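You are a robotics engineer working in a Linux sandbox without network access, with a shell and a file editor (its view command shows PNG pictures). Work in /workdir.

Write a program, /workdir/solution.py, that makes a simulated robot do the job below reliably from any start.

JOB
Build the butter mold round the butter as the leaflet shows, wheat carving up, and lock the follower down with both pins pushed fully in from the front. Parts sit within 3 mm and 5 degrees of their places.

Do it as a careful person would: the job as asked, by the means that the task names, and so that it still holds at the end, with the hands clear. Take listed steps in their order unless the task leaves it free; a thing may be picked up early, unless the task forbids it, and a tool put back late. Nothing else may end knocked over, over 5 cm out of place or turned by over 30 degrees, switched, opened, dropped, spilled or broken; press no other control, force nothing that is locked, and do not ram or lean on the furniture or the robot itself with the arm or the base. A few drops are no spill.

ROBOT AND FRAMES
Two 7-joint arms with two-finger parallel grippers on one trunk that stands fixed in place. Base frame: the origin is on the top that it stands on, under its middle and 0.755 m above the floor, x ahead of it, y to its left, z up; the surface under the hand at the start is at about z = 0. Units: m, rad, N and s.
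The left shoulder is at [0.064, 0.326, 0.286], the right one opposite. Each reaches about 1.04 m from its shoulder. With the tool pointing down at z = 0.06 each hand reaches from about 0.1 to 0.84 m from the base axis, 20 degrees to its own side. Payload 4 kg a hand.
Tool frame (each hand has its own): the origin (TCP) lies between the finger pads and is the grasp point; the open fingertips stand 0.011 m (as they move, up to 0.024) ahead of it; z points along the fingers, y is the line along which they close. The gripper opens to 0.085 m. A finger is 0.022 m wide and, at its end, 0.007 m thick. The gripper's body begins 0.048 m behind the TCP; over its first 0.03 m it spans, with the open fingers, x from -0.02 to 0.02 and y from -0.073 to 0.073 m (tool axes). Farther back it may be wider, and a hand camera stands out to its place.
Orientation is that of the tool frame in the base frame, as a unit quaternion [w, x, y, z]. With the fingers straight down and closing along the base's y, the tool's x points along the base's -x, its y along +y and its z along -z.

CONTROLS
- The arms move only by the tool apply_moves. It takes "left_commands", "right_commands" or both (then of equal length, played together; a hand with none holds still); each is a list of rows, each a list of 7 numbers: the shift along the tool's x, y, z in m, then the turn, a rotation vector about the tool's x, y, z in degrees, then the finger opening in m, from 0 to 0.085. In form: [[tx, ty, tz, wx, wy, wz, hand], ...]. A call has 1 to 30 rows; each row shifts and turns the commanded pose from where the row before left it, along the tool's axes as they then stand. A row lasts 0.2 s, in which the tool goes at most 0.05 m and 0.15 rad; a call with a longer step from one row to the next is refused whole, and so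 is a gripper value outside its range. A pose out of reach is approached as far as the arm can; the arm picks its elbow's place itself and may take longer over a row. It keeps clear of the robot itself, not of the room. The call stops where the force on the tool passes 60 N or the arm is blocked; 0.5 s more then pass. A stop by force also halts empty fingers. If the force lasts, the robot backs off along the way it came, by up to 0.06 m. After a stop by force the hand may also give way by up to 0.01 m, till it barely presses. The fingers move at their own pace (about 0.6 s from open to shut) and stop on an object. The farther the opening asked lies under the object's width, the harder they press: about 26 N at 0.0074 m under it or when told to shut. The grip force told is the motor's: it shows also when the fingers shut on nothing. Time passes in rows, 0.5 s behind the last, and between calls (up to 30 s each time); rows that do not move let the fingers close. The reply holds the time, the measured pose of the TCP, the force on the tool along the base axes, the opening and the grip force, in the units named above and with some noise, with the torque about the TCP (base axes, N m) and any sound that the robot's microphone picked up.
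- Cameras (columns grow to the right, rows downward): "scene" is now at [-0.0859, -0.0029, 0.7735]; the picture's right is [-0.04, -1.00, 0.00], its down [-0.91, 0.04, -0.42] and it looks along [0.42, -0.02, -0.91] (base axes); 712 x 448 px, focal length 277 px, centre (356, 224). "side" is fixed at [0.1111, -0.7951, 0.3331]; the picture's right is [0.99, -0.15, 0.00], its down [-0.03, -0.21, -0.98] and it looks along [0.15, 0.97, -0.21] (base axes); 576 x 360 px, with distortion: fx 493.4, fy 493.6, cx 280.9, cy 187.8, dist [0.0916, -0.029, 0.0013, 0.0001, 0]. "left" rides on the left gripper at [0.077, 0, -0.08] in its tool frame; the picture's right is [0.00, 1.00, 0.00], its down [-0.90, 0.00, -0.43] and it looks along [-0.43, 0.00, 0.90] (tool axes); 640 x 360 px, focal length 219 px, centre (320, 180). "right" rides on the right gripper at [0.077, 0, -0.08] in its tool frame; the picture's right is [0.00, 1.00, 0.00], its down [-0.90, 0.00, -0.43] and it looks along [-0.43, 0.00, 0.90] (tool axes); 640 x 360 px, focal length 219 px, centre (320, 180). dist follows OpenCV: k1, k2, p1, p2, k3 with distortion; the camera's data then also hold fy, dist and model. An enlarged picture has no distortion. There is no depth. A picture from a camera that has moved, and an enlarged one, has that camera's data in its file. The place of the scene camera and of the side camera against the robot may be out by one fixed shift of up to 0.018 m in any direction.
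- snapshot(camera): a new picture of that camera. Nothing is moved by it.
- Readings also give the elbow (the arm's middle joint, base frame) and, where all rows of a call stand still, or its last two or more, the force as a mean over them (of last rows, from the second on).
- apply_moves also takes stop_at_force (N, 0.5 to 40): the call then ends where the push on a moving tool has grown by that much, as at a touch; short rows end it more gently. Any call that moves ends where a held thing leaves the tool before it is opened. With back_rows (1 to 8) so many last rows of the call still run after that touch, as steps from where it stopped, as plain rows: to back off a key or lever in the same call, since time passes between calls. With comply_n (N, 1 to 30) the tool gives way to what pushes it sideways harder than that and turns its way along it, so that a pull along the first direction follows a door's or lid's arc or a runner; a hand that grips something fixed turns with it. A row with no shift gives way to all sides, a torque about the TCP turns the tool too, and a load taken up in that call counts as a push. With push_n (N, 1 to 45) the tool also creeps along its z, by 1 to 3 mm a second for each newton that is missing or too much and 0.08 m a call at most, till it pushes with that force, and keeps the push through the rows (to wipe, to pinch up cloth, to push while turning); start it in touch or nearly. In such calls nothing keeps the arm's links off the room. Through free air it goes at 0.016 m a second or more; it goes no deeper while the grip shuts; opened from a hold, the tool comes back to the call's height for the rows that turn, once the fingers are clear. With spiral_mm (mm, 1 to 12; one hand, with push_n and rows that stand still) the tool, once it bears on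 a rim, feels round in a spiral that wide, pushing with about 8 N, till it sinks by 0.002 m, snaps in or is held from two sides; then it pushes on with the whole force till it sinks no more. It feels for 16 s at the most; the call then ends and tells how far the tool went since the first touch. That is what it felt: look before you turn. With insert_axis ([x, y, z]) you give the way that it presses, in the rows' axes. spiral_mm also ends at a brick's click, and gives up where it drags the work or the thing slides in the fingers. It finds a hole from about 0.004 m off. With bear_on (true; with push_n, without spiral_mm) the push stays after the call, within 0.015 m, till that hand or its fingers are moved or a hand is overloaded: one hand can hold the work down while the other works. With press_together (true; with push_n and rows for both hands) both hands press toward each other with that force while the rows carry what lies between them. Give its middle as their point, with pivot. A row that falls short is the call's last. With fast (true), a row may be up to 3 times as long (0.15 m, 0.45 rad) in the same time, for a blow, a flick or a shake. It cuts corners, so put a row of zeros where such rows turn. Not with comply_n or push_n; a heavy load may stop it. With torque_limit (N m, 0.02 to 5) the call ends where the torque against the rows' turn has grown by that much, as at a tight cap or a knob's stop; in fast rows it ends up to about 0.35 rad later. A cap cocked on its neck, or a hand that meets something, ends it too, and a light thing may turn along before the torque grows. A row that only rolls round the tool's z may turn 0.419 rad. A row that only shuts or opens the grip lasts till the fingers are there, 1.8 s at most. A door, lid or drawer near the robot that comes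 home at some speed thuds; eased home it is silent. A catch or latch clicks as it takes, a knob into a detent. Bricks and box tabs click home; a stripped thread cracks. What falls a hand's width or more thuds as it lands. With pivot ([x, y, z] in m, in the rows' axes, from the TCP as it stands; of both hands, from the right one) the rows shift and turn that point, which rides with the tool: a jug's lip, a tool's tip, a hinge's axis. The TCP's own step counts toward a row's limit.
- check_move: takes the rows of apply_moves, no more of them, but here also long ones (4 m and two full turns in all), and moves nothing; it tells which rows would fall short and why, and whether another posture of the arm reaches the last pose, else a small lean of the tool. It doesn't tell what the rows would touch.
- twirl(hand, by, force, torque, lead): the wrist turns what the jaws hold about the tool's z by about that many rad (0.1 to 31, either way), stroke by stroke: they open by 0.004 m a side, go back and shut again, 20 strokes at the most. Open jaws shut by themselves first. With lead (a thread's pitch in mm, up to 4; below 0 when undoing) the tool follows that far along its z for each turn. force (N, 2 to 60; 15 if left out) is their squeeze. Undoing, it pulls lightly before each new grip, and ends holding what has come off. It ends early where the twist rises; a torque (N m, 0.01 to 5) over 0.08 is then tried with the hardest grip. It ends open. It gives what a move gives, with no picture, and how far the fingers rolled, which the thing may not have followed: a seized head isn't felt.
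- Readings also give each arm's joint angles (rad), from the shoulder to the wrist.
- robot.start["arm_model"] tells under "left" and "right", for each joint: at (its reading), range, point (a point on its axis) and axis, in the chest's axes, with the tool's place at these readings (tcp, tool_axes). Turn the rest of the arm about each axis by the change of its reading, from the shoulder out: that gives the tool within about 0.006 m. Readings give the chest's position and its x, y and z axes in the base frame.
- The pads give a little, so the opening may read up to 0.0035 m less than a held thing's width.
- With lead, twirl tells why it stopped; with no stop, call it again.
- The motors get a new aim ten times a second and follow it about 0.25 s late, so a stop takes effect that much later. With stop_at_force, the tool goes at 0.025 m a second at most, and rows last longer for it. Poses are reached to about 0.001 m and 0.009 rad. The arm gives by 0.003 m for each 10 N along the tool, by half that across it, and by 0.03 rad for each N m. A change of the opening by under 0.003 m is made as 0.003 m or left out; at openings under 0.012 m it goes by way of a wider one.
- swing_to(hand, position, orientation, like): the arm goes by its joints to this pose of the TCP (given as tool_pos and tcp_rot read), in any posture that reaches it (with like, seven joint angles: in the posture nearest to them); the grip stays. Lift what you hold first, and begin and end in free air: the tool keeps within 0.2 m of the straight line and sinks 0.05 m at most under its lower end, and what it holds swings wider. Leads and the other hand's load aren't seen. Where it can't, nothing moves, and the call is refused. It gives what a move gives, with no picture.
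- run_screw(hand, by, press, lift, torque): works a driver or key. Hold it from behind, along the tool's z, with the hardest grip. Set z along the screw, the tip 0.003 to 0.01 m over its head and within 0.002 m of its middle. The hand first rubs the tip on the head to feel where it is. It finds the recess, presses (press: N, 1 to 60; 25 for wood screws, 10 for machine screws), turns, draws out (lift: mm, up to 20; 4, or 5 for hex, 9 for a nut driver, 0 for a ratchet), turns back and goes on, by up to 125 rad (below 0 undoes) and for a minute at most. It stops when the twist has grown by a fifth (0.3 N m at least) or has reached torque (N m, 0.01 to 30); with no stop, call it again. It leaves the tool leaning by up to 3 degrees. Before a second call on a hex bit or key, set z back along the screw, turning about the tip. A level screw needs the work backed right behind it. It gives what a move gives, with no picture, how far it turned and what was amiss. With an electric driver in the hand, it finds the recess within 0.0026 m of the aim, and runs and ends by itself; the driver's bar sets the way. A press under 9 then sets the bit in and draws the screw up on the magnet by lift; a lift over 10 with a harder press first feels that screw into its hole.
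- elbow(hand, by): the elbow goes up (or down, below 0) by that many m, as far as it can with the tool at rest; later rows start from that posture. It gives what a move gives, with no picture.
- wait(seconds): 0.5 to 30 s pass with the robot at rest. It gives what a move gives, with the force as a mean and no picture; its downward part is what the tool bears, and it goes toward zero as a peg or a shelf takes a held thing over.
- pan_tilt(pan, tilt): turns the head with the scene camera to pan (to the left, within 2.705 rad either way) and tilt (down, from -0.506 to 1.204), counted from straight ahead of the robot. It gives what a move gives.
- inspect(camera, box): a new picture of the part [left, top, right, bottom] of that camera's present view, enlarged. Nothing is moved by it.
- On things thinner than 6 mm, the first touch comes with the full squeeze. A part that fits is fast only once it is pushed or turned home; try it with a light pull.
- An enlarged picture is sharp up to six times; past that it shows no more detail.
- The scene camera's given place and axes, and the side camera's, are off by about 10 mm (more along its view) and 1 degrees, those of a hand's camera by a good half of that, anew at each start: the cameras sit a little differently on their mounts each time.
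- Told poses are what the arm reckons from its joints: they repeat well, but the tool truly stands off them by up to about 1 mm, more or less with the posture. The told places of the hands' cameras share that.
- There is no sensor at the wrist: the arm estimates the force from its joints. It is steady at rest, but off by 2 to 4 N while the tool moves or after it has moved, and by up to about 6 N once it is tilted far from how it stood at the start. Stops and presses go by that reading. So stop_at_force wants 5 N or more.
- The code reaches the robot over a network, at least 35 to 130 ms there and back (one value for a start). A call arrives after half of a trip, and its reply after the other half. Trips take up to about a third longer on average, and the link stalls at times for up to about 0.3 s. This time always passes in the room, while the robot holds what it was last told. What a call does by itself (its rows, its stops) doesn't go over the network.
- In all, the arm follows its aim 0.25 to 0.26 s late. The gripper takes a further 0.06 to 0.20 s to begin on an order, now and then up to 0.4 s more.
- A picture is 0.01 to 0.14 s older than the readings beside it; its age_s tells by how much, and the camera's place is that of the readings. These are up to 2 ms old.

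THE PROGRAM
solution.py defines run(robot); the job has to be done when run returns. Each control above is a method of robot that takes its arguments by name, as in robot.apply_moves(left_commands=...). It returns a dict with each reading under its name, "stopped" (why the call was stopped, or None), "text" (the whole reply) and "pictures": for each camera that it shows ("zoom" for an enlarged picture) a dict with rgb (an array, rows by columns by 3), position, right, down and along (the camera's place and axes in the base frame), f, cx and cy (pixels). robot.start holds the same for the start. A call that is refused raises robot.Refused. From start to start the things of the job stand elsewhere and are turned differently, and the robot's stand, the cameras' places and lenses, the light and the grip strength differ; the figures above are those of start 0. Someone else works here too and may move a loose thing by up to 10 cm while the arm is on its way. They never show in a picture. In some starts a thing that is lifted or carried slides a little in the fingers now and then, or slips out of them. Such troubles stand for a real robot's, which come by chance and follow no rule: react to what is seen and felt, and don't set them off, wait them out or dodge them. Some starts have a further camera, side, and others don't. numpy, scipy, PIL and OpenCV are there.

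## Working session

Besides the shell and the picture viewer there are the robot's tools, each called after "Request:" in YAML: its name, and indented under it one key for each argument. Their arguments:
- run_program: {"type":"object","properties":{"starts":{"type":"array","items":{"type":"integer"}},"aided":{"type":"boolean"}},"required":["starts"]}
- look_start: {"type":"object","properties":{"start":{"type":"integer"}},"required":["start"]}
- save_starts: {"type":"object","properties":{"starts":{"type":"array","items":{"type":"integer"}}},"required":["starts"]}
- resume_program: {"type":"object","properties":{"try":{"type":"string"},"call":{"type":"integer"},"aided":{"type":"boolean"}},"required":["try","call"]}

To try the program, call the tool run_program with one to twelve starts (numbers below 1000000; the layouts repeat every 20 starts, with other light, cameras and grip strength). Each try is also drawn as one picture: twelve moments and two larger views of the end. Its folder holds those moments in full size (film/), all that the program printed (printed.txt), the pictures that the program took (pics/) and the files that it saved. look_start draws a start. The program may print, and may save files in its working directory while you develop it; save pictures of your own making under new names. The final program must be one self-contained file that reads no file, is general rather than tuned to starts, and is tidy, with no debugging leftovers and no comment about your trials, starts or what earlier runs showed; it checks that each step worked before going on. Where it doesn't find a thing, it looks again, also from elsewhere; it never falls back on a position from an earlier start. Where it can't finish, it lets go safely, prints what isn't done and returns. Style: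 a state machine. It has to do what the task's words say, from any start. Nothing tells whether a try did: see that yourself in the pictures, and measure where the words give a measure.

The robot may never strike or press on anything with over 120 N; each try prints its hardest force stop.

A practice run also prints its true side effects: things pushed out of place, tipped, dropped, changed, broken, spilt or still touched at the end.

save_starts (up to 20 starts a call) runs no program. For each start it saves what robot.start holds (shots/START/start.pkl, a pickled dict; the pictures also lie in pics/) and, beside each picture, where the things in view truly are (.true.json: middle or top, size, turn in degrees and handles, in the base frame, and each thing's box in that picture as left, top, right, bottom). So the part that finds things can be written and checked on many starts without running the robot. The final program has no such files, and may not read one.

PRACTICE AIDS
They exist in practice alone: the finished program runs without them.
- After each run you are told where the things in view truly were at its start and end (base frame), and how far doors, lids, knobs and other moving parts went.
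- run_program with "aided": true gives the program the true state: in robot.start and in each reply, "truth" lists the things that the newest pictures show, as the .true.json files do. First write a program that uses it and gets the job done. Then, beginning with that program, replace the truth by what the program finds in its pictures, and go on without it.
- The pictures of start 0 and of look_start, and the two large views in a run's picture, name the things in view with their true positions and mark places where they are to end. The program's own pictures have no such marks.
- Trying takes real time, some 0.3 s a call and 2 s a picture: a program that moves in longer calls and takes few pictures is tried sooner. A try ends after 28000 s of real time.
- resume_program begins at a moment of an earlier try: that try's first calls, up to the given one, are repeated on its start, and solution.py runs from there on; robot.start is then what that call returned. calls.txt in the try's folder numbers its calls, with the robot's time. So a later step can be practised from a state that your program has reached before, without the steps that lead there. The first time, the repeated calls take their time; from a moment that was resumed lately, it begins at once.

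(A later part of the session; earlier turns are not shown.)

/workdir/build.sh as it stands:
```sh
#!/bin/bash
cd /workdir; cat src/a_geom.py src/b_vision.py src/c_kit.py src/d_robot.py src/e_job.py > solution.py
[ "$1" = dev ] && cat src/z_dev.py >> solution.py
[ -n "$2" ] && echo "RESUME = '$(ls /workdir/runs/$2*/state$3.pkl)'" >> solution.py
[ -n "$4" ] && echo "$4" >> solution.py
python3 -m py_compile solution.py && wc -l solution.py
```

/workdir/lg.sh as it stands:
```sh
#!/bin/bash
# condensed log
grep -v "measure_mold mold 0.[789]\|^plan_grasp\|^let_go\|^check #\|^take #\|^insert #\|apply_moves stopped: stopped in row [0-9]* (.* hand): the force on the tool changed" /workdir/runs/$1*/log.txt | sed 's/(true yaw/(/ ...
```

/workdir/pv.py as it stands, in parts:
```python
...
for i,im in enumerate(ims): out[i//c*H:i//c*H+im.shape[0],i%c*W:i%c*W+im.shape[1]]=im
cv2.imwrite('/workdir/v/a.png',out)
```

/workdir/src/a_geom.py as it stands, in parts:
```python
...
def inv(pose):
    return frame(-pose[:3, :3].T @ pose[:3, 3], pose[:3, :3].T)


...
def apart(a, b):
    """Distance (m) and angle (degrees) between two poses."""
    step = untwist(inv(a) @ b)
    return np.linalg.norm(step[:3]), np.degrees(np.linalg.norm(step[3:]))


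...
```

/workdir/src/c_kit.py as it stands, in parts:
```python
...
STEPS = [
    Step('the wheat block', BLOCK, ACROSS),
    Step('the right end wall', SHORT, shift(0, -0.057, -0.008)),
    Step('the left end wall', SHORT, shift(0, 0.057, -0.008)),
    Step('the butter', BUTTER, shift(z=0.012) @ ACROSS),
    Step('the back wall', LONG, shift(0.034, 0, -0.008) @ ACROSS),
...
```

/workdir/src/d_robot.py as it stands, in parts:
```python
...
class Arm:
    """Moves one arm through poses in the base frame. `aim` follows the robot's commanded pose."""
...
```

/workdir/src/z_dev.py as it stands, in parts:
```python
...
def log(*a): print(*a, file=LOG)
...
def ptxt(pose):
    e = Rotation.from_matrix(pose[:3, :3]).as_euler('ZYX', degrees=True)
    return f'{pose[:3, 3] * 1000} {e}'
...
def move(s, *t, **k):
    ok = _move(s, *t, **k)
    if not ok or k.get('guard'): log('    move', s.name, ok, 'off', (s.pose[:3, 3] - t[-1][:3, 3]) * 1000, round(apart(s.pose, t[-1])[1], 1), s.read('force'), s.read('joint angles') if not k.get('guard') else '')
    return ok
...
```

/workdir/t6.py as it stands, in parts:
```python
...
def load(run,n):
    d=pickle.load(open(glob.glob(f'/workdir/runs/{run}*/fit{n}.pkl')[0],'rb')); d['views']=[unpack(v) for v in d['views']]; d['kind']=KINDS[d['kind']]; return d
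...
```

View /workdir/runs/030_start31/film.png

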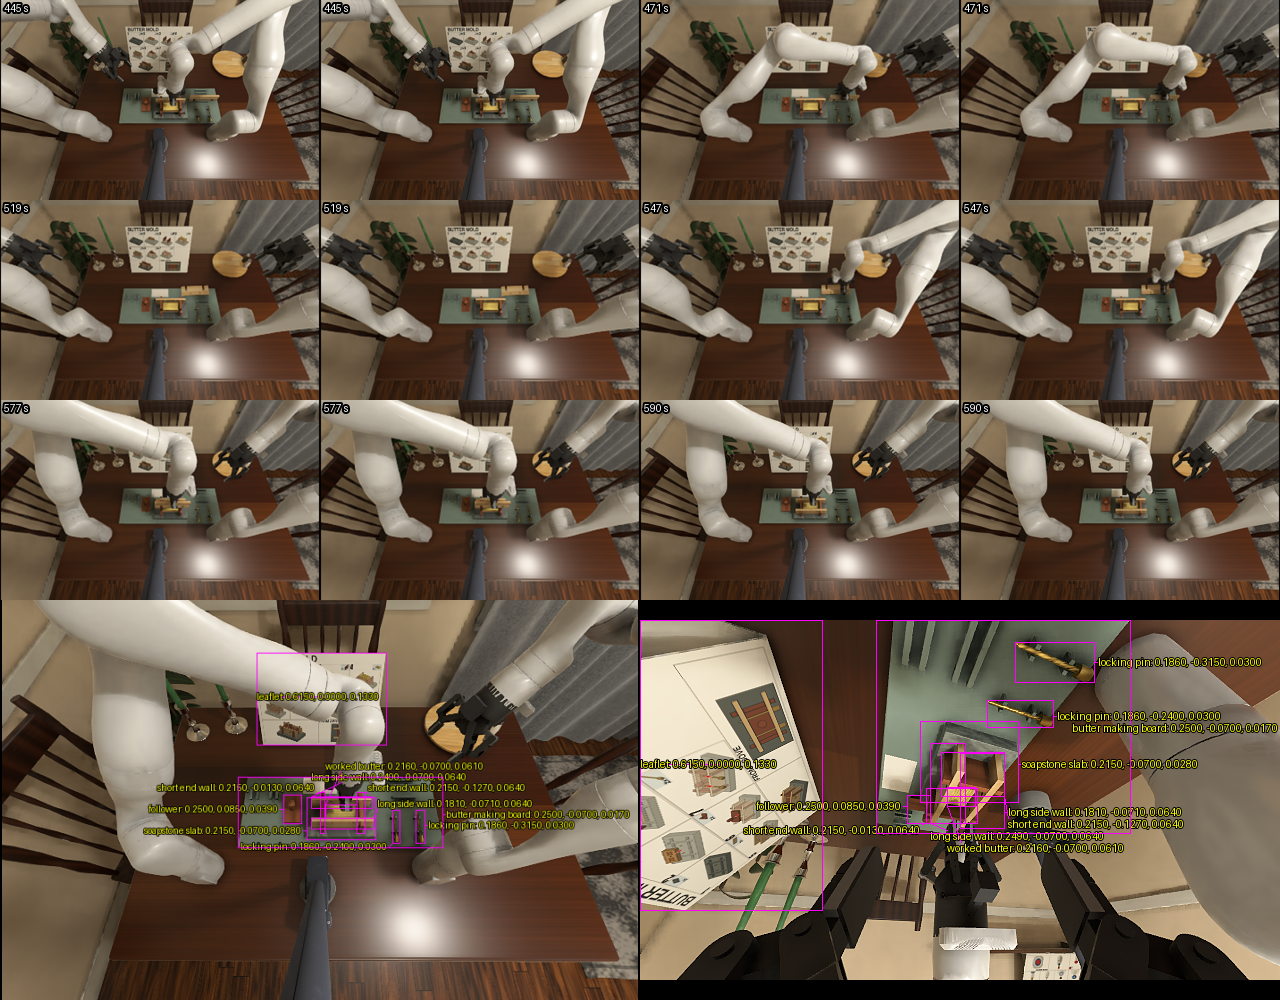

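```bash
cd /workdir && cat > h3.py <<'EOF'
def HOOK(job, spy):
    rng = np.random.default_rng(int(abs(spy.start['pictures']['scene']['position'][2]) * 1e6) + SEED)
    todo = {i: int(rng.integers(2, 17)) for i in range(9) if rng.random() < SHARE}; left = [None]
    log('DROPS', todo)
    inner, command = job.carry, Arm.command
    def carry():
        left[0] = todo.pop(STEPS.index(job.step), None)
        try: return inner()
        finally: left[0] = None
    def cmd(s, rows, **k):
        if left[0] is not None and s is job.grasp.arm:
            if left[0] < len(rows):
                n = left[0]; left[0] = None
                rows = [list(r) for r in rows[:n + 3]]
                for r in rows[n:]: r[6] = min(0.085, s.width + 0.012)
                command(s, rows); s.emptied = True; s.aim = s.pose
                log('SABOTAGE', job.step.name, ptxt(s.pose @ inv(job.grasp.hold)))
                return 'sabotage'
            left[0] -= len(rows)
        return command(s, rows, **k)
    job.carry = carry; Arm.command = cmd
    _travel = Arm.travel
    def travel(s, *t, **k): return s.move(*t, **k) or (not s.rig.readings['stopped'] and apart(s.aim, t[-1])[0] < 0.02 and s.move(t[-1]))
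EOF
./build.sh dev "" "" "SEED = 1; SHARE = 0.6
$(cat h3.py)"
```

```text
1645 solution.py
```

Request:
run_program:
  starts: [5,6,8,9,14,18]
  aided: true

```text
start 5: the program ran to its end; ended at 1518 s after 526 calls; force stops 0; side effects: none; picture: runs/031_start5/film.png
truly, at the start (base frame, m): carved wheat block middle [0.181, 0.259, 0.018], turned 55.0 degrees; short end wall middle [0.305, 0.265, 0.046], turned 0.0 degrees; long side wall middle [0.28, -0.235, 0.046], turned -90.0 degrees; locking pin middle [0.186, -0.19, 0.03], turned -90.0 degrees; short end wall middle [0.305, 0.2, 0.046], turned 0.0 degrees; long side wall middle [0.345, -0.235, 0.046], turned -90.0 degrees; locking pin middle [0.186, -0.265, 0.03], turned -90.0 degrees; worked butter middle [0.338, 0.045, 0.023], turned -90.0 degrees; follower middle [0.25, 0.135, 0.039], turned 0.0 degrees; dinner candle middle [0.6, 0.354, 0.238], turned 88.0 degrees; leaflet middle [0.615, 0.05, 0.133], turned -90.0 degrees; candlestick middle [0.6, 0.353, 0.07], turned -96.0 degrees; butter making board middle [0.25, -0.02, 0.017], turned -90.0 degrees; dinner candle middle [0.617, 0.529, 0.238], turned 122.0 degrees; soapstone slab middle [0.215, -0.02, 0.028], turned -90.0 degrees; candlestick middle [0.618, 0.528, 0.07], turned -62.0 degrees
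truly, at the end (base frame, m): carved wheat block middle [0.215, -0.02, 0.044], turned 90.0 degrees; short end wall middle [0.216, 0.036, 0.064], turned 0.0 degrees; long side wall middle [0.249, -0.02, 0.064], turned -90.0 degrees; locking pin middle [0.209, 0.01, 0.086], turned -90.0 degrees; short end wall middle [0.216, -0.077, 0.064], turned 0.0 degrees; long side wall middle [0.181, -0.02, 0.064], turned 90.0 degrees; locking pin middle [0.236, 0.051, 0.086], turned 137.0 degrees; worked butter middle [0.215, -0.02, 0.061], turned -90.0 degrees; follower middle [0.216, -0.021, 0.099], turned 90.0 degrees; dinner candle middle [0.6, 0.354, 0.238], turned 88.0 degrees; dinner candle middle [0.617, 0.529, 0.238], turned 122.0 degrees; candlestick middle [0.6, 0.353, 0.07], turned -96.0 degrees; salt shaker middle [0.55, -0.702, 0.06], turned -100.0 degrees; candlestick middle [0.618, 0.528, 0.07], turned -62.0 degrees; serving turntable middle [0.593, -0.601, 0.022], turned to -0.0 degrees (shut 0.0, open 360.0)
truly, parts that move: serving turntable turns from 0 (shut) to 360 (open) degrees: -0 at the start, -0 to -0 on the way, -0 at the end
the wheat block slipped out of the fingers; looking for it
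the right end wall slipped out of the fingers; looking for it
the front wall slipped out of the fingers; looking for it
the left pin slipped out of the fingers; looking for it
Stopped: the right pin was not found. Not done: the right pin
{'find_part': 18, 'approach': 17, 'carry': 13, 'dropped': 4, 'put_back': 0, 'push_pin': 1, 'hand_over': 1} 2166

start 6: the program ran to its end; ended at 980 s after 466 calls; force stops 0; side effects: none; picture: runs/031_start6/film.png
truly, at the start (base frame, m): carved wheat block middle [0.176, 0.225, 0.018], turned -109.0 degrees; short end wall middle [0.355, 0.315, 0.046], turned 0.0 degrees; long side wall middle [0.33, -0.185, 0.046], turned -90.0 degrees; locking pin middle [0.236, -0.14, 0.03], turned -90.0 degrees; short end wall middle [0.355, 0.25, 0.046], turned 0.0 degrees; long side wall middle [0.395, -0.185, 0.046], turned -90.0 degrees; locking pin middle [0.236, -0.215, 0.03], turned -90.0 degrees; worked butter middle [0.388, 0.095, 0.023], turned -90.0 degrees; follower middle [0.3, 0.185, 0.039], turned 0.0 degrees; butter making board middle [0.3, 0.03, 0.017], turned -90.0 degrees; soapstone slab middle [0.265, 0.03, 0.028], turned -90.0 degrees; leaflet middle [0.665, 0.1, 0.133], turned -90.0 degrees
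truly, at the end (base frame, m): carved wheat block middle [0.265, 0.029, 0.044], turned -90.0 degrees; short end wall middle [0.266, 0.087, 0.064], turned 0.0 degrees; long side wall middle [0.299, 0.03, 0.064], turned -90.0 degrees; locking pin middle [0.221, -0.14, 0.041], turned -22.0 degrees; short end wall middle [0.266, -0.027, 0.064], turned 0.0 degrees; long side wall middle [0.231, 0.03, 0.064], turned -90.0 degrees; locking pin middle [0.259, 0.061, 0.086], turned -90.0 degrees; worked butter middle [0.265, 0.029, 0.061], turned -90.0 degrees; follower middle [0.265, 0.03, 0.099], turned 90.0 degrees; dinner candle middle [0.685, 0.464, 0.238], turned 92.0 degrees; dinner candle middle [0.705, 0.587, 0.238], turned 92.0 degrees
the right end wall slipped out of the fingers; looking for it
the front wall slipped out of the fingers; looking for it
the follower slipped out of the fingers; looking for it
the left pin slipped out of the fingers; looking for it
Stopped: the right pin could not be put in. Not done: the right pin
{'find_part': 26, 'approach': 26, 'carry': 12, 'dropped': 4, 'put_back': 0, 'push_pin': 1, 'hand_over': 0} 1191

start 8: the program ran to its end; ended at 840 s after 393 calls; force stops 0; side effects: none; picture: runs/031_start8/film.png
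truly, at the start (base frame, m): carved wheat block middle [0.18, 0.229, 0.018], turned -37.0 degrees; short end wall middle [0.355, 0.315, 0.046], turned 0.0 degrees; long side wall middle [0.33, -0.185, 0.046], turned -90.0 degrees; locking pin middle [0.236, -0.14, 0.03], turned -90.0 degrees; short end wall middle [0.355, 0.25, 0.046], turned 0.0 degrees; long side wall middle [0.395, -0.185, 0.046], turned -90.0 degrees; locking pin middle [0.236, -0.215, 0.03], turned -90.0 degrees; worked butter middle [0.388, 0.095, 0.023], turned -90.0 degrees; follower middle [0.308, 0.203, 0.039], turned -180.0 degrees; dinner candle middle [0.687, 0.421, 0.238], turned 84.0 degrees; butter making board middle [0.3, 0.03, 0.017], turned -90.0 degrees; soapstone slab middle [0.265, 0.03, 0.028], turned -90.0 degrees; leaflet middle [0.665, 0.1, 0.133], turned -90.0 degrees; dinner candle middle [0.637, 0.571, 0.238], turned 77.0 degrees
truly, at the end (base frame, m): carved wheat block middle [0.265, 0.03, 0.044], turned -89.0 degrees; short end wall middle [0.265, 0.091, 0.064], turned 0.0 degrees; long side wall middle [0.33, -0.185, 0.046], turned -90.0 degrees; locking pin middle [0.236, -0.14, 0.03], turned -90.0 degrees; short end wall middle [0.265, -0.027, 0.064], turned 0.0 degrees; long side wall middle [0.395, -0.185, 0.046], turned -90.0 degrees; locking pin middle [0.236, -0.215, 0.03], turned -90.0 degrees; worked butter middle [0.309, 0.029, 0.056], turned -89.0 degrees; follower middle [0.308, 0.203, 0.039], turned -180.0 degrees; dinner candle middle [0.637, 0.571, 0.238], turned 77.0 degrees; dinner candle middle [0.687, 0.421, 0.238], turned 84.0 degrees; salt shaker middle [0.623, -0.585, 0.06], turned -81.0 degrees
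truly, parts that move: serving turntable turns from 0 (shut) to 360 (open) degrees: -0 at the start, -0 to -0 on the way, -0 at the end
the wheat block slipped out of the fingers; looking for it
the right end wall slipped out of the fingers; looking for it
the right end wall slipped out of the fingers; looking for it
the butter slipped out of the fingers; looking for it
Stopped: the butter could not be put in. Not done: the butter, the back wall, the front wall, the follower, the left pin, the right pin
{'find_part': 20, 'approach': 12, 'carry': 10, 'dropped': 4, 'put_back': 2, 'push_pin': 0, 'hand_over': 3} 1248

start 9: the program ran to its end; ended at 1141 s after 562 calls; force stops 0; side effects: none; picture: runs/031_start9/film.png
truly, at the start (base frame, m): carved wheat block middle [0.198, 0.259, 0.018], turned 76.0 degrees; short end wall middle [0.355, 0.265, 0.046], turned 0.0 degrees; long side wall middle [0.33, -0.235, 0.046], turned -90.0 degrees; locking pin middle [0.236, -0.19, 0.03], turned -90.0 degrees; short end wall middle [0.355, 0.2, 0.046], turned 0.0 degrees; long side wall middle [0.395, -0.235, 0.046], turned -90.0 degrees; locking pin middle [0.236, -0.265, 0.03], turned -90.0 degrees; worked butter middle [0.388, 0.045, 0.023], turned -90.0 degrees; follower middle [0.3, 0.135, 0.039], turned 0.0 degrees; dinner candle middle [0.683, 0.387, 0.238], turned 100.0 degrees; dinner candle middle [0.671, 0.539, 0.238], turned 97.0 degrees; candlestick middle [0.684, 0.385, 0.07], turned -84.0 degrees; leaflet middle [0.665, 0.05, 0.133], turned -90.0 degrees; soapstone slab middle [0.265, -0.02, 0.028], turned -90.0 degrees; butter making board middle [0.3, -0.02, 0.017], turned -90.0 degrees; candlestick middle [0.671, 0.537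, 0.07], turned -87.0 degrees
truly, at the end (base frame, m): carved wheat block middle [0.265, -0.02, 0.044], turned 90.0 degrees; short end wall middle [0.266, 0.037, 0.064], turned 0.0 degrees; long side wall middle [0.299, -0.02, 0.064], turned -90.0 degrees; locking pin middle [0.259, 0.012, 0.086], turned -90.0 degrees; short end wall middle [0.266, -0.077, 0.064], turned 180.0 degrees; long side wall middle [0.231, -0.019, 0.064], turned -90.0 degrees; locking pin middle [0.26, -0.165, 0.018], turned 94.0 degrees; worked butter middle [0.265, -0.02, 0.061], turned -90.0 degrees; follower middle [0.266, -0.02, 0.099], turned 90.0 degrees; dinner candle middle [0.671, 0.539, 0.238], turned 97.0 degrees; dinner candle middle [0.683, 0.387, 0.238], turned 100.0 degrees; salt shaker middle [0.572, -0.681, 0.06], turned -116.0 degrees
truly, parts that move: serving turntable turns from 0 (shut) to 360 (open) degrees: -0 at the start, -0 to -0 on the way, -0 at the end
the wheat block slipped out of the fingers; looking for it
the right end wall slipped out of the fingers; looking for it
the left end wall slipped out of the fingers; looking for it
the butter slipped out of the fingers; looking for it
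the follower slipped out of the fingers; looking for it
the right pin slipped out of the fingers; looking for it
Stopped: the right pin could not be put in. Not done: the right pin
{'find_part': 21, 'approach': 24, 'carry': 16, 'dropped': 6, 'put_back': 0, 'push_pin': 1, 'hand_over': 2} 1377

start 14: the program ran to its end; ended at 958 s after 376 calls; force stops 0; side effects: none; picture: runs/031_start14/film.png
truly, at the start (base frame, m): carved wheat block middle [0.212, 0.256, 0.018], turned -140.0 degrees; short end wall middle [0.355, 0.265, 0.046], turned 0.0 degrees; long side wall middle [0.33, -0.235, 0.046], turned -90.0 degrees; locking pin middle [0.236, -0.19, 0.03], turned -90.0 degrees; short end wall middle [0.355, 0.2, 0.046], turned 0.0 degrees; long side wall middle [0.395, -0.235, 0.046], turned -90.0 degrees; locking pin middle [0.236, -0.265, 0.03], turned -90.0 degrees; worked butter middle [0.388, 0.045, 0.023], turned -90.0 degrees; follower middle [0.3, 0.135, 0.039], turned 0.0 degrees; dinner candle middle [0.645, 0.343, 0.238], turned 105.0 degrees; leaflet middle [0.665, 0.05, 0.133], turned -90.0 degrees; butter making board middle [0.3, -0.02, 0.017], turned -90.0 degrees; soapstone slab middle [0.265, -0.02, 0.028], turned -90.0 degrees; candlestick middle [0.646, 0.342, 0.07], turned -79.0 degrees; dinner candle middle [0.699, 0.518, 0.238], turned 102.0 degrees
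truly, at the end (base frame, m): carved wheat block middle [0.264, -0.02, 0.044], turned -90.0 degrees; short end wall middle [0.264, 0.037, 0.064], turned 0.0 degrees; long side wall middle [0.251, -0.168, 0.054], turned -69.0 degrees; locking pin middle [0.236, -0.19, 0.03], turned -90.0 degrees; short end wall middle [0.264, -0.074, 0.064], turned 0.0 degrees; long side wall middle [0.396, -0.245, 0.046], turned -90.0 degrees; locking pin middle [0.236, -0.265, 0.03], turned -90.0 degrees; worked butter middle [0.265, -0.019, 0.061], turned -90.0 degrees; follower middle [0.3, 0.135, 0.039], turned 0.0 degrees; dinner candle middle [0.645, 0.343, 0.238], turned 105.0 degrees; dinner candle middle [0.699, 0.518, 0.238], turned 102.0 degrees; salt shaker middle [0.567, -0.682, 0.06], turned -116.0 degrees
truly, parts that move: serving turntable turns from 0 (shut) to 360 (open) degrees: -0 at the start, -0 to -0 on the way, -0 at the end
the wheat block slipped out of the fingers; looking for it
the right end wall slipped out of the fingers; looking for it
the back wall slipped out of the fingers; looking for it
Stopped: the back wall could not be put in. Not done: the back wall, the front wall, the follower, the left pin, the right pin
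{'find_part': 15, 'approach': 17, 'carry': 8, 'dropped': 3, 'put_back': 1, 'push_pin': 0, 'hand_over': 0} 1559

start 18: the program ran to its end; ended at 1205 s after 388 calls; force stops 0; side effects: none; picture: runs/031_start18/film.png
truly, at the start (base frame, m): carved wheat block middle [0.173, 0.254, 0.018], turned -132.0 degrees; short end wall middle [0.305, 0.265, 0.046], turned 0.0 degrees; long side wall middle [0.28, -0.235, 0.046], turned -90.0 degrees; locking pin middle [0.186, -0.19, 0.03], turned -90.0 degrees; short end wall middle [0.305, 0.2, 0.046], turned 0.0 degrees; long side wall middle [0.345, -0.235, 0.046], turned -90.0 degrees; locking pin middle [0.186, -0.265, 0.03], turned -90.0 degrees; worked butter middle [0.352, 0.009, 0.023], turned 102.0 degrees; follower middle [0.25, 0.135, 0.039], turned 0.0 degrees; dinner candle middle [0.625, 0.379, 0.238], turned 93.0 degrees; leaflet middle [0.615, 0.05, 0.133], turned -90.0 degrees; dinner candle middle [0.618, 0.515, 0.238], turned 92.0 degrees; candlestick middle [0.625, 0.378, 0.07], turned -91.0 degrees; butter making board middle [0.25, -0.02, 0.017], turned -90.0 degrees; soapstone slab middle [0.215, -0.02, 0.028], turned -90.0 degrees
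truly, at the end (base frame, m): carved wheat block middle [0.215, -0.02, 0.044], turned -90.0 degrees; short end wall middle [0.215, 0.037, 0.064], turned 0.0 degrees; long side wall middle [0.249, -0.021, 0.064], turned -90.0 degrees; locking pin middle [0.186, -0.19, 0.03], turned -90.0 degrees; short end wall middle [0.215, -0.077, 0.064], turned 0.0 degrees; long side wall middle [0.181, -0.02, 0.064], turned -90.0 degrees; locking pin middle [0.186, -0.265, 0.03], turned -90.0 degrees; worked butter middle [0.215, -0.02, 0.061], turned 90.0 degrees; follower middle [0.256, 0.109, 0.068], turned 96.0 degrees; dinner candle middle [0.618, 0.515, 0.238], turned 92.0 degrees; dinner candle middle [0.625, 0.379, 0.238], turned 93.0 degrees; salt shaker middle [0.53, -0.687, 0.06], turned -101.0 degrees; serving turntable middle [0.574, -0.587, 0.022], turned to -0.0 degrees (shut 0.0, open 360.0); candlestick middle [0.618, 0.513, 0.07], turned -92.0 degrees
truly, parts that move: serving turntable turns from 0 (shut) to 360 (open) degrees: -0 at the start, -0 to -0 on the way, -0 at the end
the wheat block slipped out of the fingers; looking for it
the right end wall slipped out of the fingers; looking for it
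the left end wall slipped out of the fingers; looking for it
the back wall slipped out of the fingers; looking for it
the front wall slipped out of the fingers; looking for it
the follower slipped out of the fingers; looking for it
Stopped: the follower could not be put in. Not done: the follower, the left pin, the right pin
{'find_part': 20, 'approach': 17, 'carry': 12, 'dropped': 6, 'put_back': 0, 'push_pin': 0, 'hand_over': 0} 1679
```

```bash
cd /workdir && cat > fin.py <<'EOF'
import cv2,glob,sys,numpy as np
ims=[]
for r in sys.argv[1:]:
    fs=sorted(glob.glob(f'/workdir/runs/{r}/pics/*_zoom.png'))
    import json
    fs=[f for f in fs if json.load(open(f[:-4]+'.json'))['position'][2]>0.6]
    im=cv2.imread(fs[-1]); h,w=im.shape[:2]; im=cv2.resize(im[h//4:h*3//4+30,w//6:w*5//6],None,fx=1.4,fy=1.4,interpolation=cv2.INTER_CUBIC); cv2.putText(im,r,(5,15),0,0.5,(255,255,255)); ims.append(im)
H=max(i.shape[0] for i in ims); W=max(i.shape[1] for i in ims); c=min(2,len(ims)); r=(len(ims)+c-1)//c
out=np.zeros((r*H,c*W,3),np.uint8)
for i,im in enumerate(ims): out[i//c*H:i//c*H+im.shape[0],i%c*W:i%c*W+im.shape[1]]=im
cv2.imwrite('/workdir/v/a.png',out)
EOF
python3 fin.py 031_start5 031_start6 031_start8 031_start9 031_start14 031_start18
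```

```text
(no output)
```

View /workdir/v/a.png

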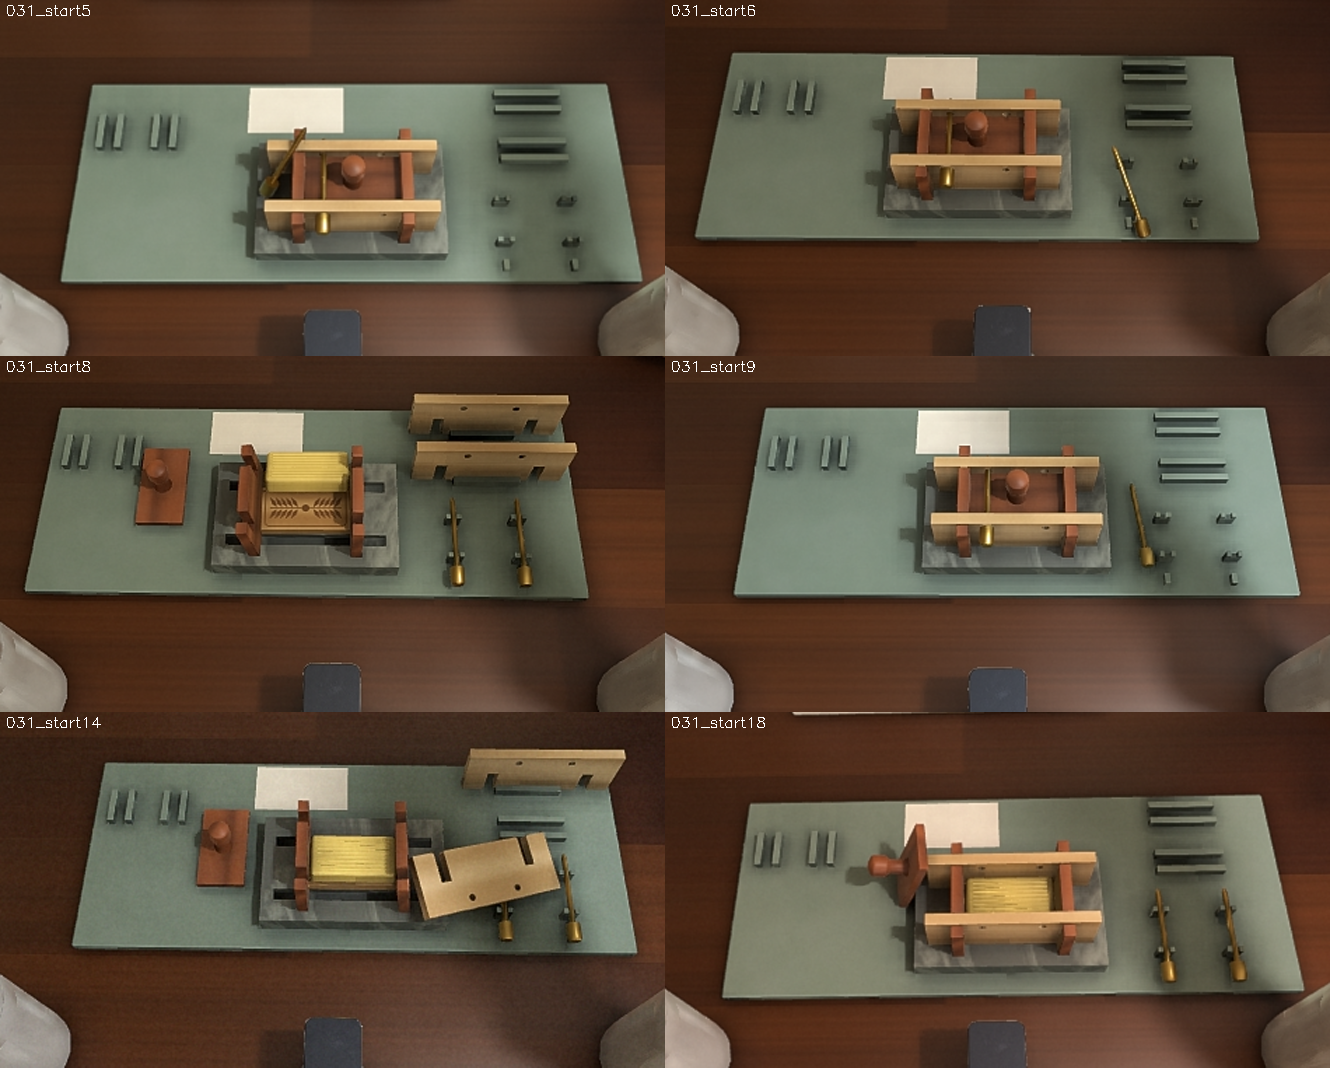

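```bash
cd /workdir && for s in 6 9; do echo "=== $s"; ./lg.sh 031_start$s/ 140 2>/dev/null | awk '/SABOTAGE the (left|right) pin/{f=1} f' | grep -v "measure_hold\|still_there" | if [ $s = 6 ]; then sed -n '/the right pin/,$p'; else cat; fi | head -24; done
```

```text
=== 6
=== 9
```

```bash
cd /workdir && sed -i 's#/workdir/runs/$1\*/log.txt#$(ls -d /workdir/runs/$1 2>/dev/null || ls -d /workdir/runs/$1*)/log.txt#' lg.sh && for s in 6 9; do echo "=== $s"; ./lg.sh 031_start$s 140 | sed -n '/find_part.*the right pin/,$p' | grep -v "measure_hold\|still_there" | head -22; done
```

```text
=== 6
find_part #381 t=733.8 real=853 the right pin 
 search pin 0.22 [(0.66, 228, -142, 32), (0.54, 240, -143, 19)]
approach #386 t=745.8 real=877 ('left', -50, 0, 180, 0) 
 move left False off [0.3 0.1 -2.1] 0.2 [0.8, 0.5, -1.0] [0.953, 0.86, -0.831, 1.328, 0.691, 1.255, -2.108]
 [104] approach pin 0.09 [229.7 -142.5 32.6] [16.6 -0.5 0.] err [8.7 -2.5 -8.4] ( -22.0 tilt 65)
 search pin 0.03 [(0.72, 223, -133, 20), (0.57, 216, -137, 19)]
 [105] approach pin 0.41 [0.7, 0.04] [222.5 -132.2 17.4] [32.1 2.6 0.] err [1.5 7.8 -23.6] ( -22.0 tilt 65)
find_part #391 t=762.4 real=886 the right pin 
 search pin 0.22 [(0.64, 229, -142, 32), (0.62, 231, -142, 28)]
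approach #395 t=770.3 real=901 ('left', -50, 0, 180, 0) 
 [106] approach pin 0.11 [229.7 -141. 33.4] [16.1 -2.3 -0.] err [8.7 -1. -7.6] ( -22.0 tilt 65)
 search pin 0.03 [(0.7, 222, -134, 20), (0.53, 237, -128, 28)]
 [107] approach pin 0.42 [0.71, 0.05] [222.3 -132.4 17.1] [32.6 3.2 0.] err [1.3 7.6 -23.9] ( -22.0 tilt 65)
find_part #399 t=785.3 real=910 the right pin 
 search pin 0.22 [(0.64, 228, -142, 32), (0.58, 232, -142, 28)]
approach #403 t=793.6 real=925 ('left', -50, 0, 180, 0) 
 [108] approach pin 0.11 [229.2 -141.5 33.9] [18.1 -3.2 -0.] err [8.2 -1.5 -7.1] ( -22.0 tilt 65)
 search pin 0.03 [(0.7, 222, -134, 21)]
 [109] approach pin 0.42 [0.73, 0.05] [221.8 -133.6 19.4] [31. -1.4 -0.] err [0.8 6.4 -21.6] ( -22.0 tilt 65)
find_part #407 t=808.9 real=934 the right pin 
 search pin 0.22 [(0.64, 229, -142, 32), (0.58, 232, -142, 28)]
approach #411 t=816.5 real=958 ('left', -50, 0, 180, 0) 
=== 9
find_part #448 t=916.2 real=1165 the right pin 
approach #453 t=928.1 real=1173 ('left', -50, 0, 180, 0) 
 [127] approach pin 0.77 [237.2 -265.8 29.7] [-0.5 0.9 -0.] err [1.2 -0.8 -0.3] ( -90.0 tilt 90)
 search pin 0.03 [(0.78, 237, -266, 30), (0.67, 254, -267, 25), (0.52, 262, -266, 29)]
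 [128] approach pin 0.82 [0.82, 0.83] [237.2 -265.5 30.5] [0. -1.7 0.] err [1.2 -0.5 0.5] ( -90.0 tilt 90)
 move left True off [0. -0.7 0.1] 0.4 [-0.6, -0.1, 1.7] 
 [129] take pin 0.75 [237.1 -265.4 30.7] [-0. -1.5 0.] err [1.1 -0.4 0.7] ( -90.0 tilt 90)
carry #460 t=941.5 real=1186 (0.0156, 40.7)
SABOTAGE the right pin [250.6 -112.1 140.1] [0. -0.7 -0.]
 move left False off [83.6 -60.9 6.3] 0.9 [-0.3, -1.3, 1.6] [0.716, 0.712, -0.911, 1.662, 0.637, 1.086, -1.82]
dropped #462 t=945.2 real=1189 (0.0272, 0.0)
 [131] check pin 0.01 [0.01, 0.0] [223.8 -51.3 88.3] [-0.4 0.4 -0.2] err [-35.2 -63.3 2.3] ( -90.0 tilt 90)
 [133] check pin 0.06 [0.07, 0.0] [259.2 -52.5 85.5] [0.1 0.2 -0.2] err [0.2 -64.5 -0.5] ( -90.0 tilt 90)
 [135] check pin 0.02 [0.03, 0.01] [257.4 -51.3 86.6] [-0.2 0.5 -0.2] err [-1.6 -63.3 0.6] ( -90.0 tilt 90)
find_part #475 t=963.5 real=1218 the right pin 
 search pin 0.22 [(0.73, 259, -165, 19)]
approach #479 t=971.3 real=1237 ('left', -50, -20, 180, 0) 
 [136] approach pin 0.64 [260.8 -165.7 16.4] [6. 3.2 0.] err [0.8 -0.7 -1.6] ( 94.0 tilt 93)
 search pin 0.03 [(0.64, 261, -166, 16)]
 [137] approach pin 0.66 [0.65, 0.67] [260.8 -165.7 16.3] [5.8 3.6 0.] err [0.8 -0.7 -1.7] ( 94.0 tilt 93)
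 move left False off [0.6 -0.7 19.3] 0.2 [-1.3, -0.9, 0.7] 
find_part #485 t=990.2 real=1250 the right pin 
```

```bash
cd /workdir && ./lg.sh 031_start8 130 | sed -n '/SABOTAGE the right end/,$p' | grep -v "still_there\|^find_part\|search pin\|search wheat\|search side\|close_in" | cut -c1-125 | head -90
```

```text
SABOTAGE the right end wall [264.6 -27.1 79.3] [179.9 0. 0.3]
 move left False off [0.7 0.4 1.] 0.2 [0.7, -0.2, 1.2] [1.625, 0.546, 0.838, 1.906, -0.515, 0.913, -0.534]
 move left False off [0. -1.6 2.6] 0.4 [0.5, -1.3, 4.2] [1.628, 0.543, 0.838, 1.902, -0.515, 0.913, -0.538]
dropped #118 t=269.1 real=313 (0.0, 21.9)
 move left False off [-0.9 0.8 -2.4] 0.5 [1.6, 0.0, -0.8] [1.672, 0.506, 0.892, 1.862, -0.468, 0.995, -0.578]
 [24] check end wall 0.21 [264.4 -25.8 34.9] [179.8 0.7 -0.2] err [-15. 34.1 24.9] ( 0.0 tilt 90)
 [26] check end wall 0.23 [263.2 -26.1 32.9] [179.1 -0.2 -0.1] err [-15.7 33.8 22.9] ( 0.0 tilt 90)
 [28] check end wall 0.22 [263.5 -26.5 29.] [179.7 -0. 0.8] err [-15.5 34. 19.] ( 0.0 tilt 90)
 search end wall 0.22 [(0.57, 262, -85, 10)]
approach #135 t=290.1 real=339 ('left', 0, 0, 0, 0) 
 [29] approach end wall 0.31 [260.8 -84.8 13.1] [0.1 -2.2 -11.4] err [-19.5 -18.1 2.4] ( 0.0 tilt 90)
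 search end wall 0.03 [(0.88, 278, -25, 44), (0.61, 278, -20, 44), (0.61, 278, -20, 44)]
 check: right hand would fall short: row 5, 6, 7, 8, 9, 10, 11, 12 (row 5: the arm would meet the other arm; short by 0.051 m
approach #140 t=303.2 real=366 ('left', 0, 0, 1) 
 [30] approach end wall 0.83 [278. -24.7 44.] [-0.4 0. 90.] err [-1.3 1.3 -0.] ( 0.0 tilt 90)
 search end wall 0.03 [(0.84, 278, -25, 44), (0.83, 278, -25, 44), (0.83, 278, -25, 44)]
 [31] approach end wall 0.83 [0.77, 0.88] [277.9 -24.9 44.3] [-0.4 0. 90.] err [-1.3 1.1 0.3] ( 0.0 tilt 90)
 move left True off [0.2 -0.4 -0.2] 0.2 [0.9, 0.3, 0.5] 
 [32] take end wall 0.81 [277.7 -25.1 44.2] [-0.5 0.2 90.2] err [-1.6 0.9 0.1] ( 0.0 tilt 90)
carry #147 t=332.1 real=390 (0.0135, 31.9)
 #149 apply_moves stopped: stopped in row 4 (left hand): the held thing left the tool; the commanded pose is now the measu
 move left False off [-45.3 0.4 -82.9] 39.3 [1.0, -0.5, -0.2] [1.258, 0.517, 0.475, 1.649, -0.358, 0.977, 0.923]
dropped #149 t=334.8 real=392 (0.0, 26.2)
 [34] check end wall 0.12 [0.14, 0.1] [264.8 -25.6 30.] [0.3 -0.7 -0.9] err [-22.6 37.9 20.] ( 11.0 tilt 90)
 [36] check end wall 0.11 [0.12, 0.1] [264.7 -25.1 30.3] [0.2 -0.7 0.3] err [-22.7 37.7 20.3] ( 11.0 tilt 90)
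 [38] check end wall 0.16 [0.2, 0.1] [263.6 -25.8 30.7] [-0.1 0.2 -0.6] err [-23.2 37.5 20.7] ( 11.0 tilt 90)
 search end wall 0.22 []
 search end wall 0.22 [(0.84, 279, -30, 43), (0.74, 341, 306, 32), (0.6, 297, -110, 39), (0.51, 327, 296, 37)]
approach #167 t=360.8 real=466 ('left', -45, 0, 0) 
 [39] approach end wall 0.87 [279.8 -28.8 44.] [11.1 0. 90.] err [-0.7 0.8 0.] ( 11.0 tilt 90)
 search end wall 0.03 [(0.87, 280, -29, 44), (0.54, 267, -30, 53), (0.53, 267, -30, 53)]
 [40] approach end wall 0.90 [0.87, 0.95] [279.9 -28.8 44.] [11. 0. 90.] err [-0.6 0.8 -0.] ( 11.0 tilt 90)
 move left True off [0.2 -0.5 0.5] 0.1 [0.6, 0.4, 1.3] 
 [41] take end wall 0.97 [280.4 -28.7 43.9] [11. -0.2 90.] err [-0.2 0.9 -0.1] ( 11.0 tilt 90)
carry #175 t=417.9 real=501 (0.068, 32.0)
hand_over #177 t=421.8 real=504 (0.068, 31.5)
 check: right hand would fall short: row 6, 7, 8, 9, 10 (row 6: the arm would meet the other arm; short by 0.012 m and 0.052 
 check: right hand would fall short: row 6, 7, 8, 9, 10 (row 6: the arm would meet the other arm; short by 0.013 m and 0.052 
 check: right hand would fall short: row 9, 10, 11, 12, 13, 14 (row 9: the arm would meet the other arm; short by 0.009 m and
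 check: right hand would fall short: row 9, 10, 11, 12, 13, 14 (row 9: the arm would meet the other arm; short by 0.013 m and
 check: right hand would fall short: row 8, 9, 10, 11 (row 8: the arm would meet the other arm; short by 0.034 m and 0.017 ra
 check: right hand would fall short: row 6, 7, 8, 9, 10 (row 6: the arm would meet the other arm; short by 0.014 m and 0.07 r
 check: right hand would fall short: row 7, 8, 9, 10, 11 (row 7: the arm would meet the other arm; short by 0.008 m and 0.035
 check: right hand would fall short: row 9, 10, 11, 12, 13, 14 (row 9: the arm would meet the other arm; short by 0.037 m and
 check: right hand would fall short: row 7, 8, 9, 10, 11 (row 7: the arm would meet the other arm; short by 0.025 m and 0.122
 check: right hand would fall short: row 9, 10, 11, 12, 13, 14 (row 9: the arm would meet the other arm; short by 0.005 m and
 check: right hand would fall short: row 9, 10, 11, 12, 13, 14 (row 9: the arm would meet the other arm; short by 0.031 m and
 check: right hand would fall short: row 11, 12, 13, 14, 15 (row 11: the arm would meet the other arm; short by 0.01 m and 0.
 check: right hand would fall short: row 7, 8, 9, 10 (row 7: the arm would meet the other arm; short by 0.033 m and 0.0 rad; 
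 check: right hand would fall short: row 10, 11, 12, 13, 14 (row 10: joint 1 at its end (1 is at the shoulder); short by 0.01
 check: right hand would fall short: row 7, 8, 9, 10 (row 7: the arm would meet the other arm; short by 0.027 m and 0.0 rad; 
 check: right hand would fall short: row 7, 8, 9, 10 (row 7: the arm would meet the other arm; short by 0.033 m and 0.0 rad; 
 check: right hand would fall short: row 10, 11, 12, 13, 14 (row 10: the arm would meet the other arm; short by 0.018 m and 0
 check: right hand would fall short: row 10, 11, 12, 13, 14 (row 10: joint 1 at its end (1 is at the shoulder); short by 0.01
 check: right hand would fall short: row 13, 14, 15, 16, 17, 18 (row 13: the arm would meet the other arm; short by 0.02 m an
 check: right hand would fall short: row 11, 12, 13, 14 (row 11: the arm would meet the other arm; short by 0.027 m and 0.0 r
 check: right hand would fall short: row 10, 11, 12, 13, 14 (row 10: the arm would meet the other arm; short by 0.009 m and 0
 check: right hand would fall short: row 13, 14, 15, 16, 17, 18 (row 13: the arm would meet the other arm; short by 0.02 m an
 check: right hand would fall short: row 7, 8, 9, 10, 11 (row 7: the arm would meet the other arm; short by 0.011 m and 0.052
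 check: right hand would fall short: row 10, 11, 12, 13, 14 (row 10: the arm would meet the other arm; short by 0.025 m and 0
 check: right hand would fall short: row 11, 12, 13, 14, 15 (row 11: the arm would meet the other arm; short by 0.004 m and 0
put_back #203 t=425.0 real=525 
 move left True off [0.5 -0.9 1.] 0.3 [0.8, -0.7, 3.0] 
 search end wall 0.22 []
 search end wall 0.22 [(0.82, 280, -30, 44), (0.74, 341, 306, 32), (0.59, 279, -20, 39), (0.51, 327, 296, 37)]
approach #211 t=441.1 real=605 ('left', -45, 180, 0) 
 [42] approach end wall 0.67 [280.1 -28.3 43.9] [10.6 0. 90.] err [-0.6 1.3 -0.1] ( 11.0 tilt 90)
 search end wall 0.03 [(0.67, 280, -28, 44), (0.67, 280, -28, 44)]
 [43] approach end wall 0.81 [0.65, 0.9] [280.1 -28.2 44.] [10.6 0. 90.] err [-0.6 1.4 -0.] ( 11.0 tilt 90)
 move left True off [-0. 0.4 0.5] 0.2 [1.6, -0.9, 0.1] 
 [44] take end wall 0.92 [280.1 -28.2 43.6] [10.6 0.3 89.7] err [-0.7 1.4 -0.2] ( 11.0 tilt 90)
carry #218 t=493.3 real=639 (0.0683, 32.2)
hand_over #220 t=497.7 real=643 (0.068, 31.4)
 check: right hand would fall short: row 6, 7, 8, 9, 10 (row 6: the arm would meet the other arm; short by 0.01 m and 0.052 r
 check: right hand would fall short: row 6, 7, 8, 9, 10 (row 6: the arm would meet the other arm; short by 0.01 m and 0.052 r
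 check: right hand would fall short: row 9, 10, 11, 12, 13, 14 (row 9: the arm would meet the other arm; short by 0.027 m and
 check: right hand would fall short: row 9, 10, 11, 12, 13, 14 (row 9: the arm would meet the other arm; short by 0.031 m and
 check: right hand would fall short: row 7, 8, 9, 10, 11 (row 7: the arm would meet the other arm; short by 0.014 m and 0.087
 check: right hand would fall short: row 7, 8, 9, 10, 11 (row 7: the arm would meet the other arm; short by 0.012 m and 0.07 
 check: right hand would fall short: row 7, 8, 9, 10, 11 (row 7: the arm would meet the other arm; short by 0.013 m and 0.07 
 check: right hand would fall short: row 8, 9, 10, 11, 12, 13, 14 (row 8: the arm would meet the other arm; short by 0.019 m 
 check: right hand would fall short: row 8, 9, 10, 11, 12, 13, 14 (row 8: the arm would meet the other arm; short by 0.018 m 
 check: right hand would fall short: row 8, 9, 10, 11, 12, 13, 14 (row 8: the arm would meet the other arm; short by 0.022 m 
 check: right hand would fall short: row 6, 7, 8, 9, 10 (row 6: the arm would meet the other arm; short by 0.007 m and 0.035 
 check: right hand would fall short: row 7, 8, 9, 10 (row 7: the arm would meet the other arm; short by 0.031 m and 0.0 rad; 
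 check: right hand would fall short: row 7, 8, 9, 10, 11 (row 7: the arm would meet the other arm; short by 0.008 m and 0.052
 check: right hand would fall short: row 10, 11, 12, 13, 14 (row 10: joint 1 at its end (1 is at the shoulder); short by 0.01
 check: right hand would fall short: row 9, 10, 11, 12, 13, 14 (row 9: the arm would meet the other arm; short by 0.024 m and
 check: right hand would fall short: row 7, 8, 9, 10 (row 7: the arm would meet the other arm; short by 0.034 m and 0.0 rad; 
 check: right hand would fall short: row 8, 9, 10, 11, 12, 13, 14 (row 8: the arm would meet the other arm; short by 0.019 m 
```

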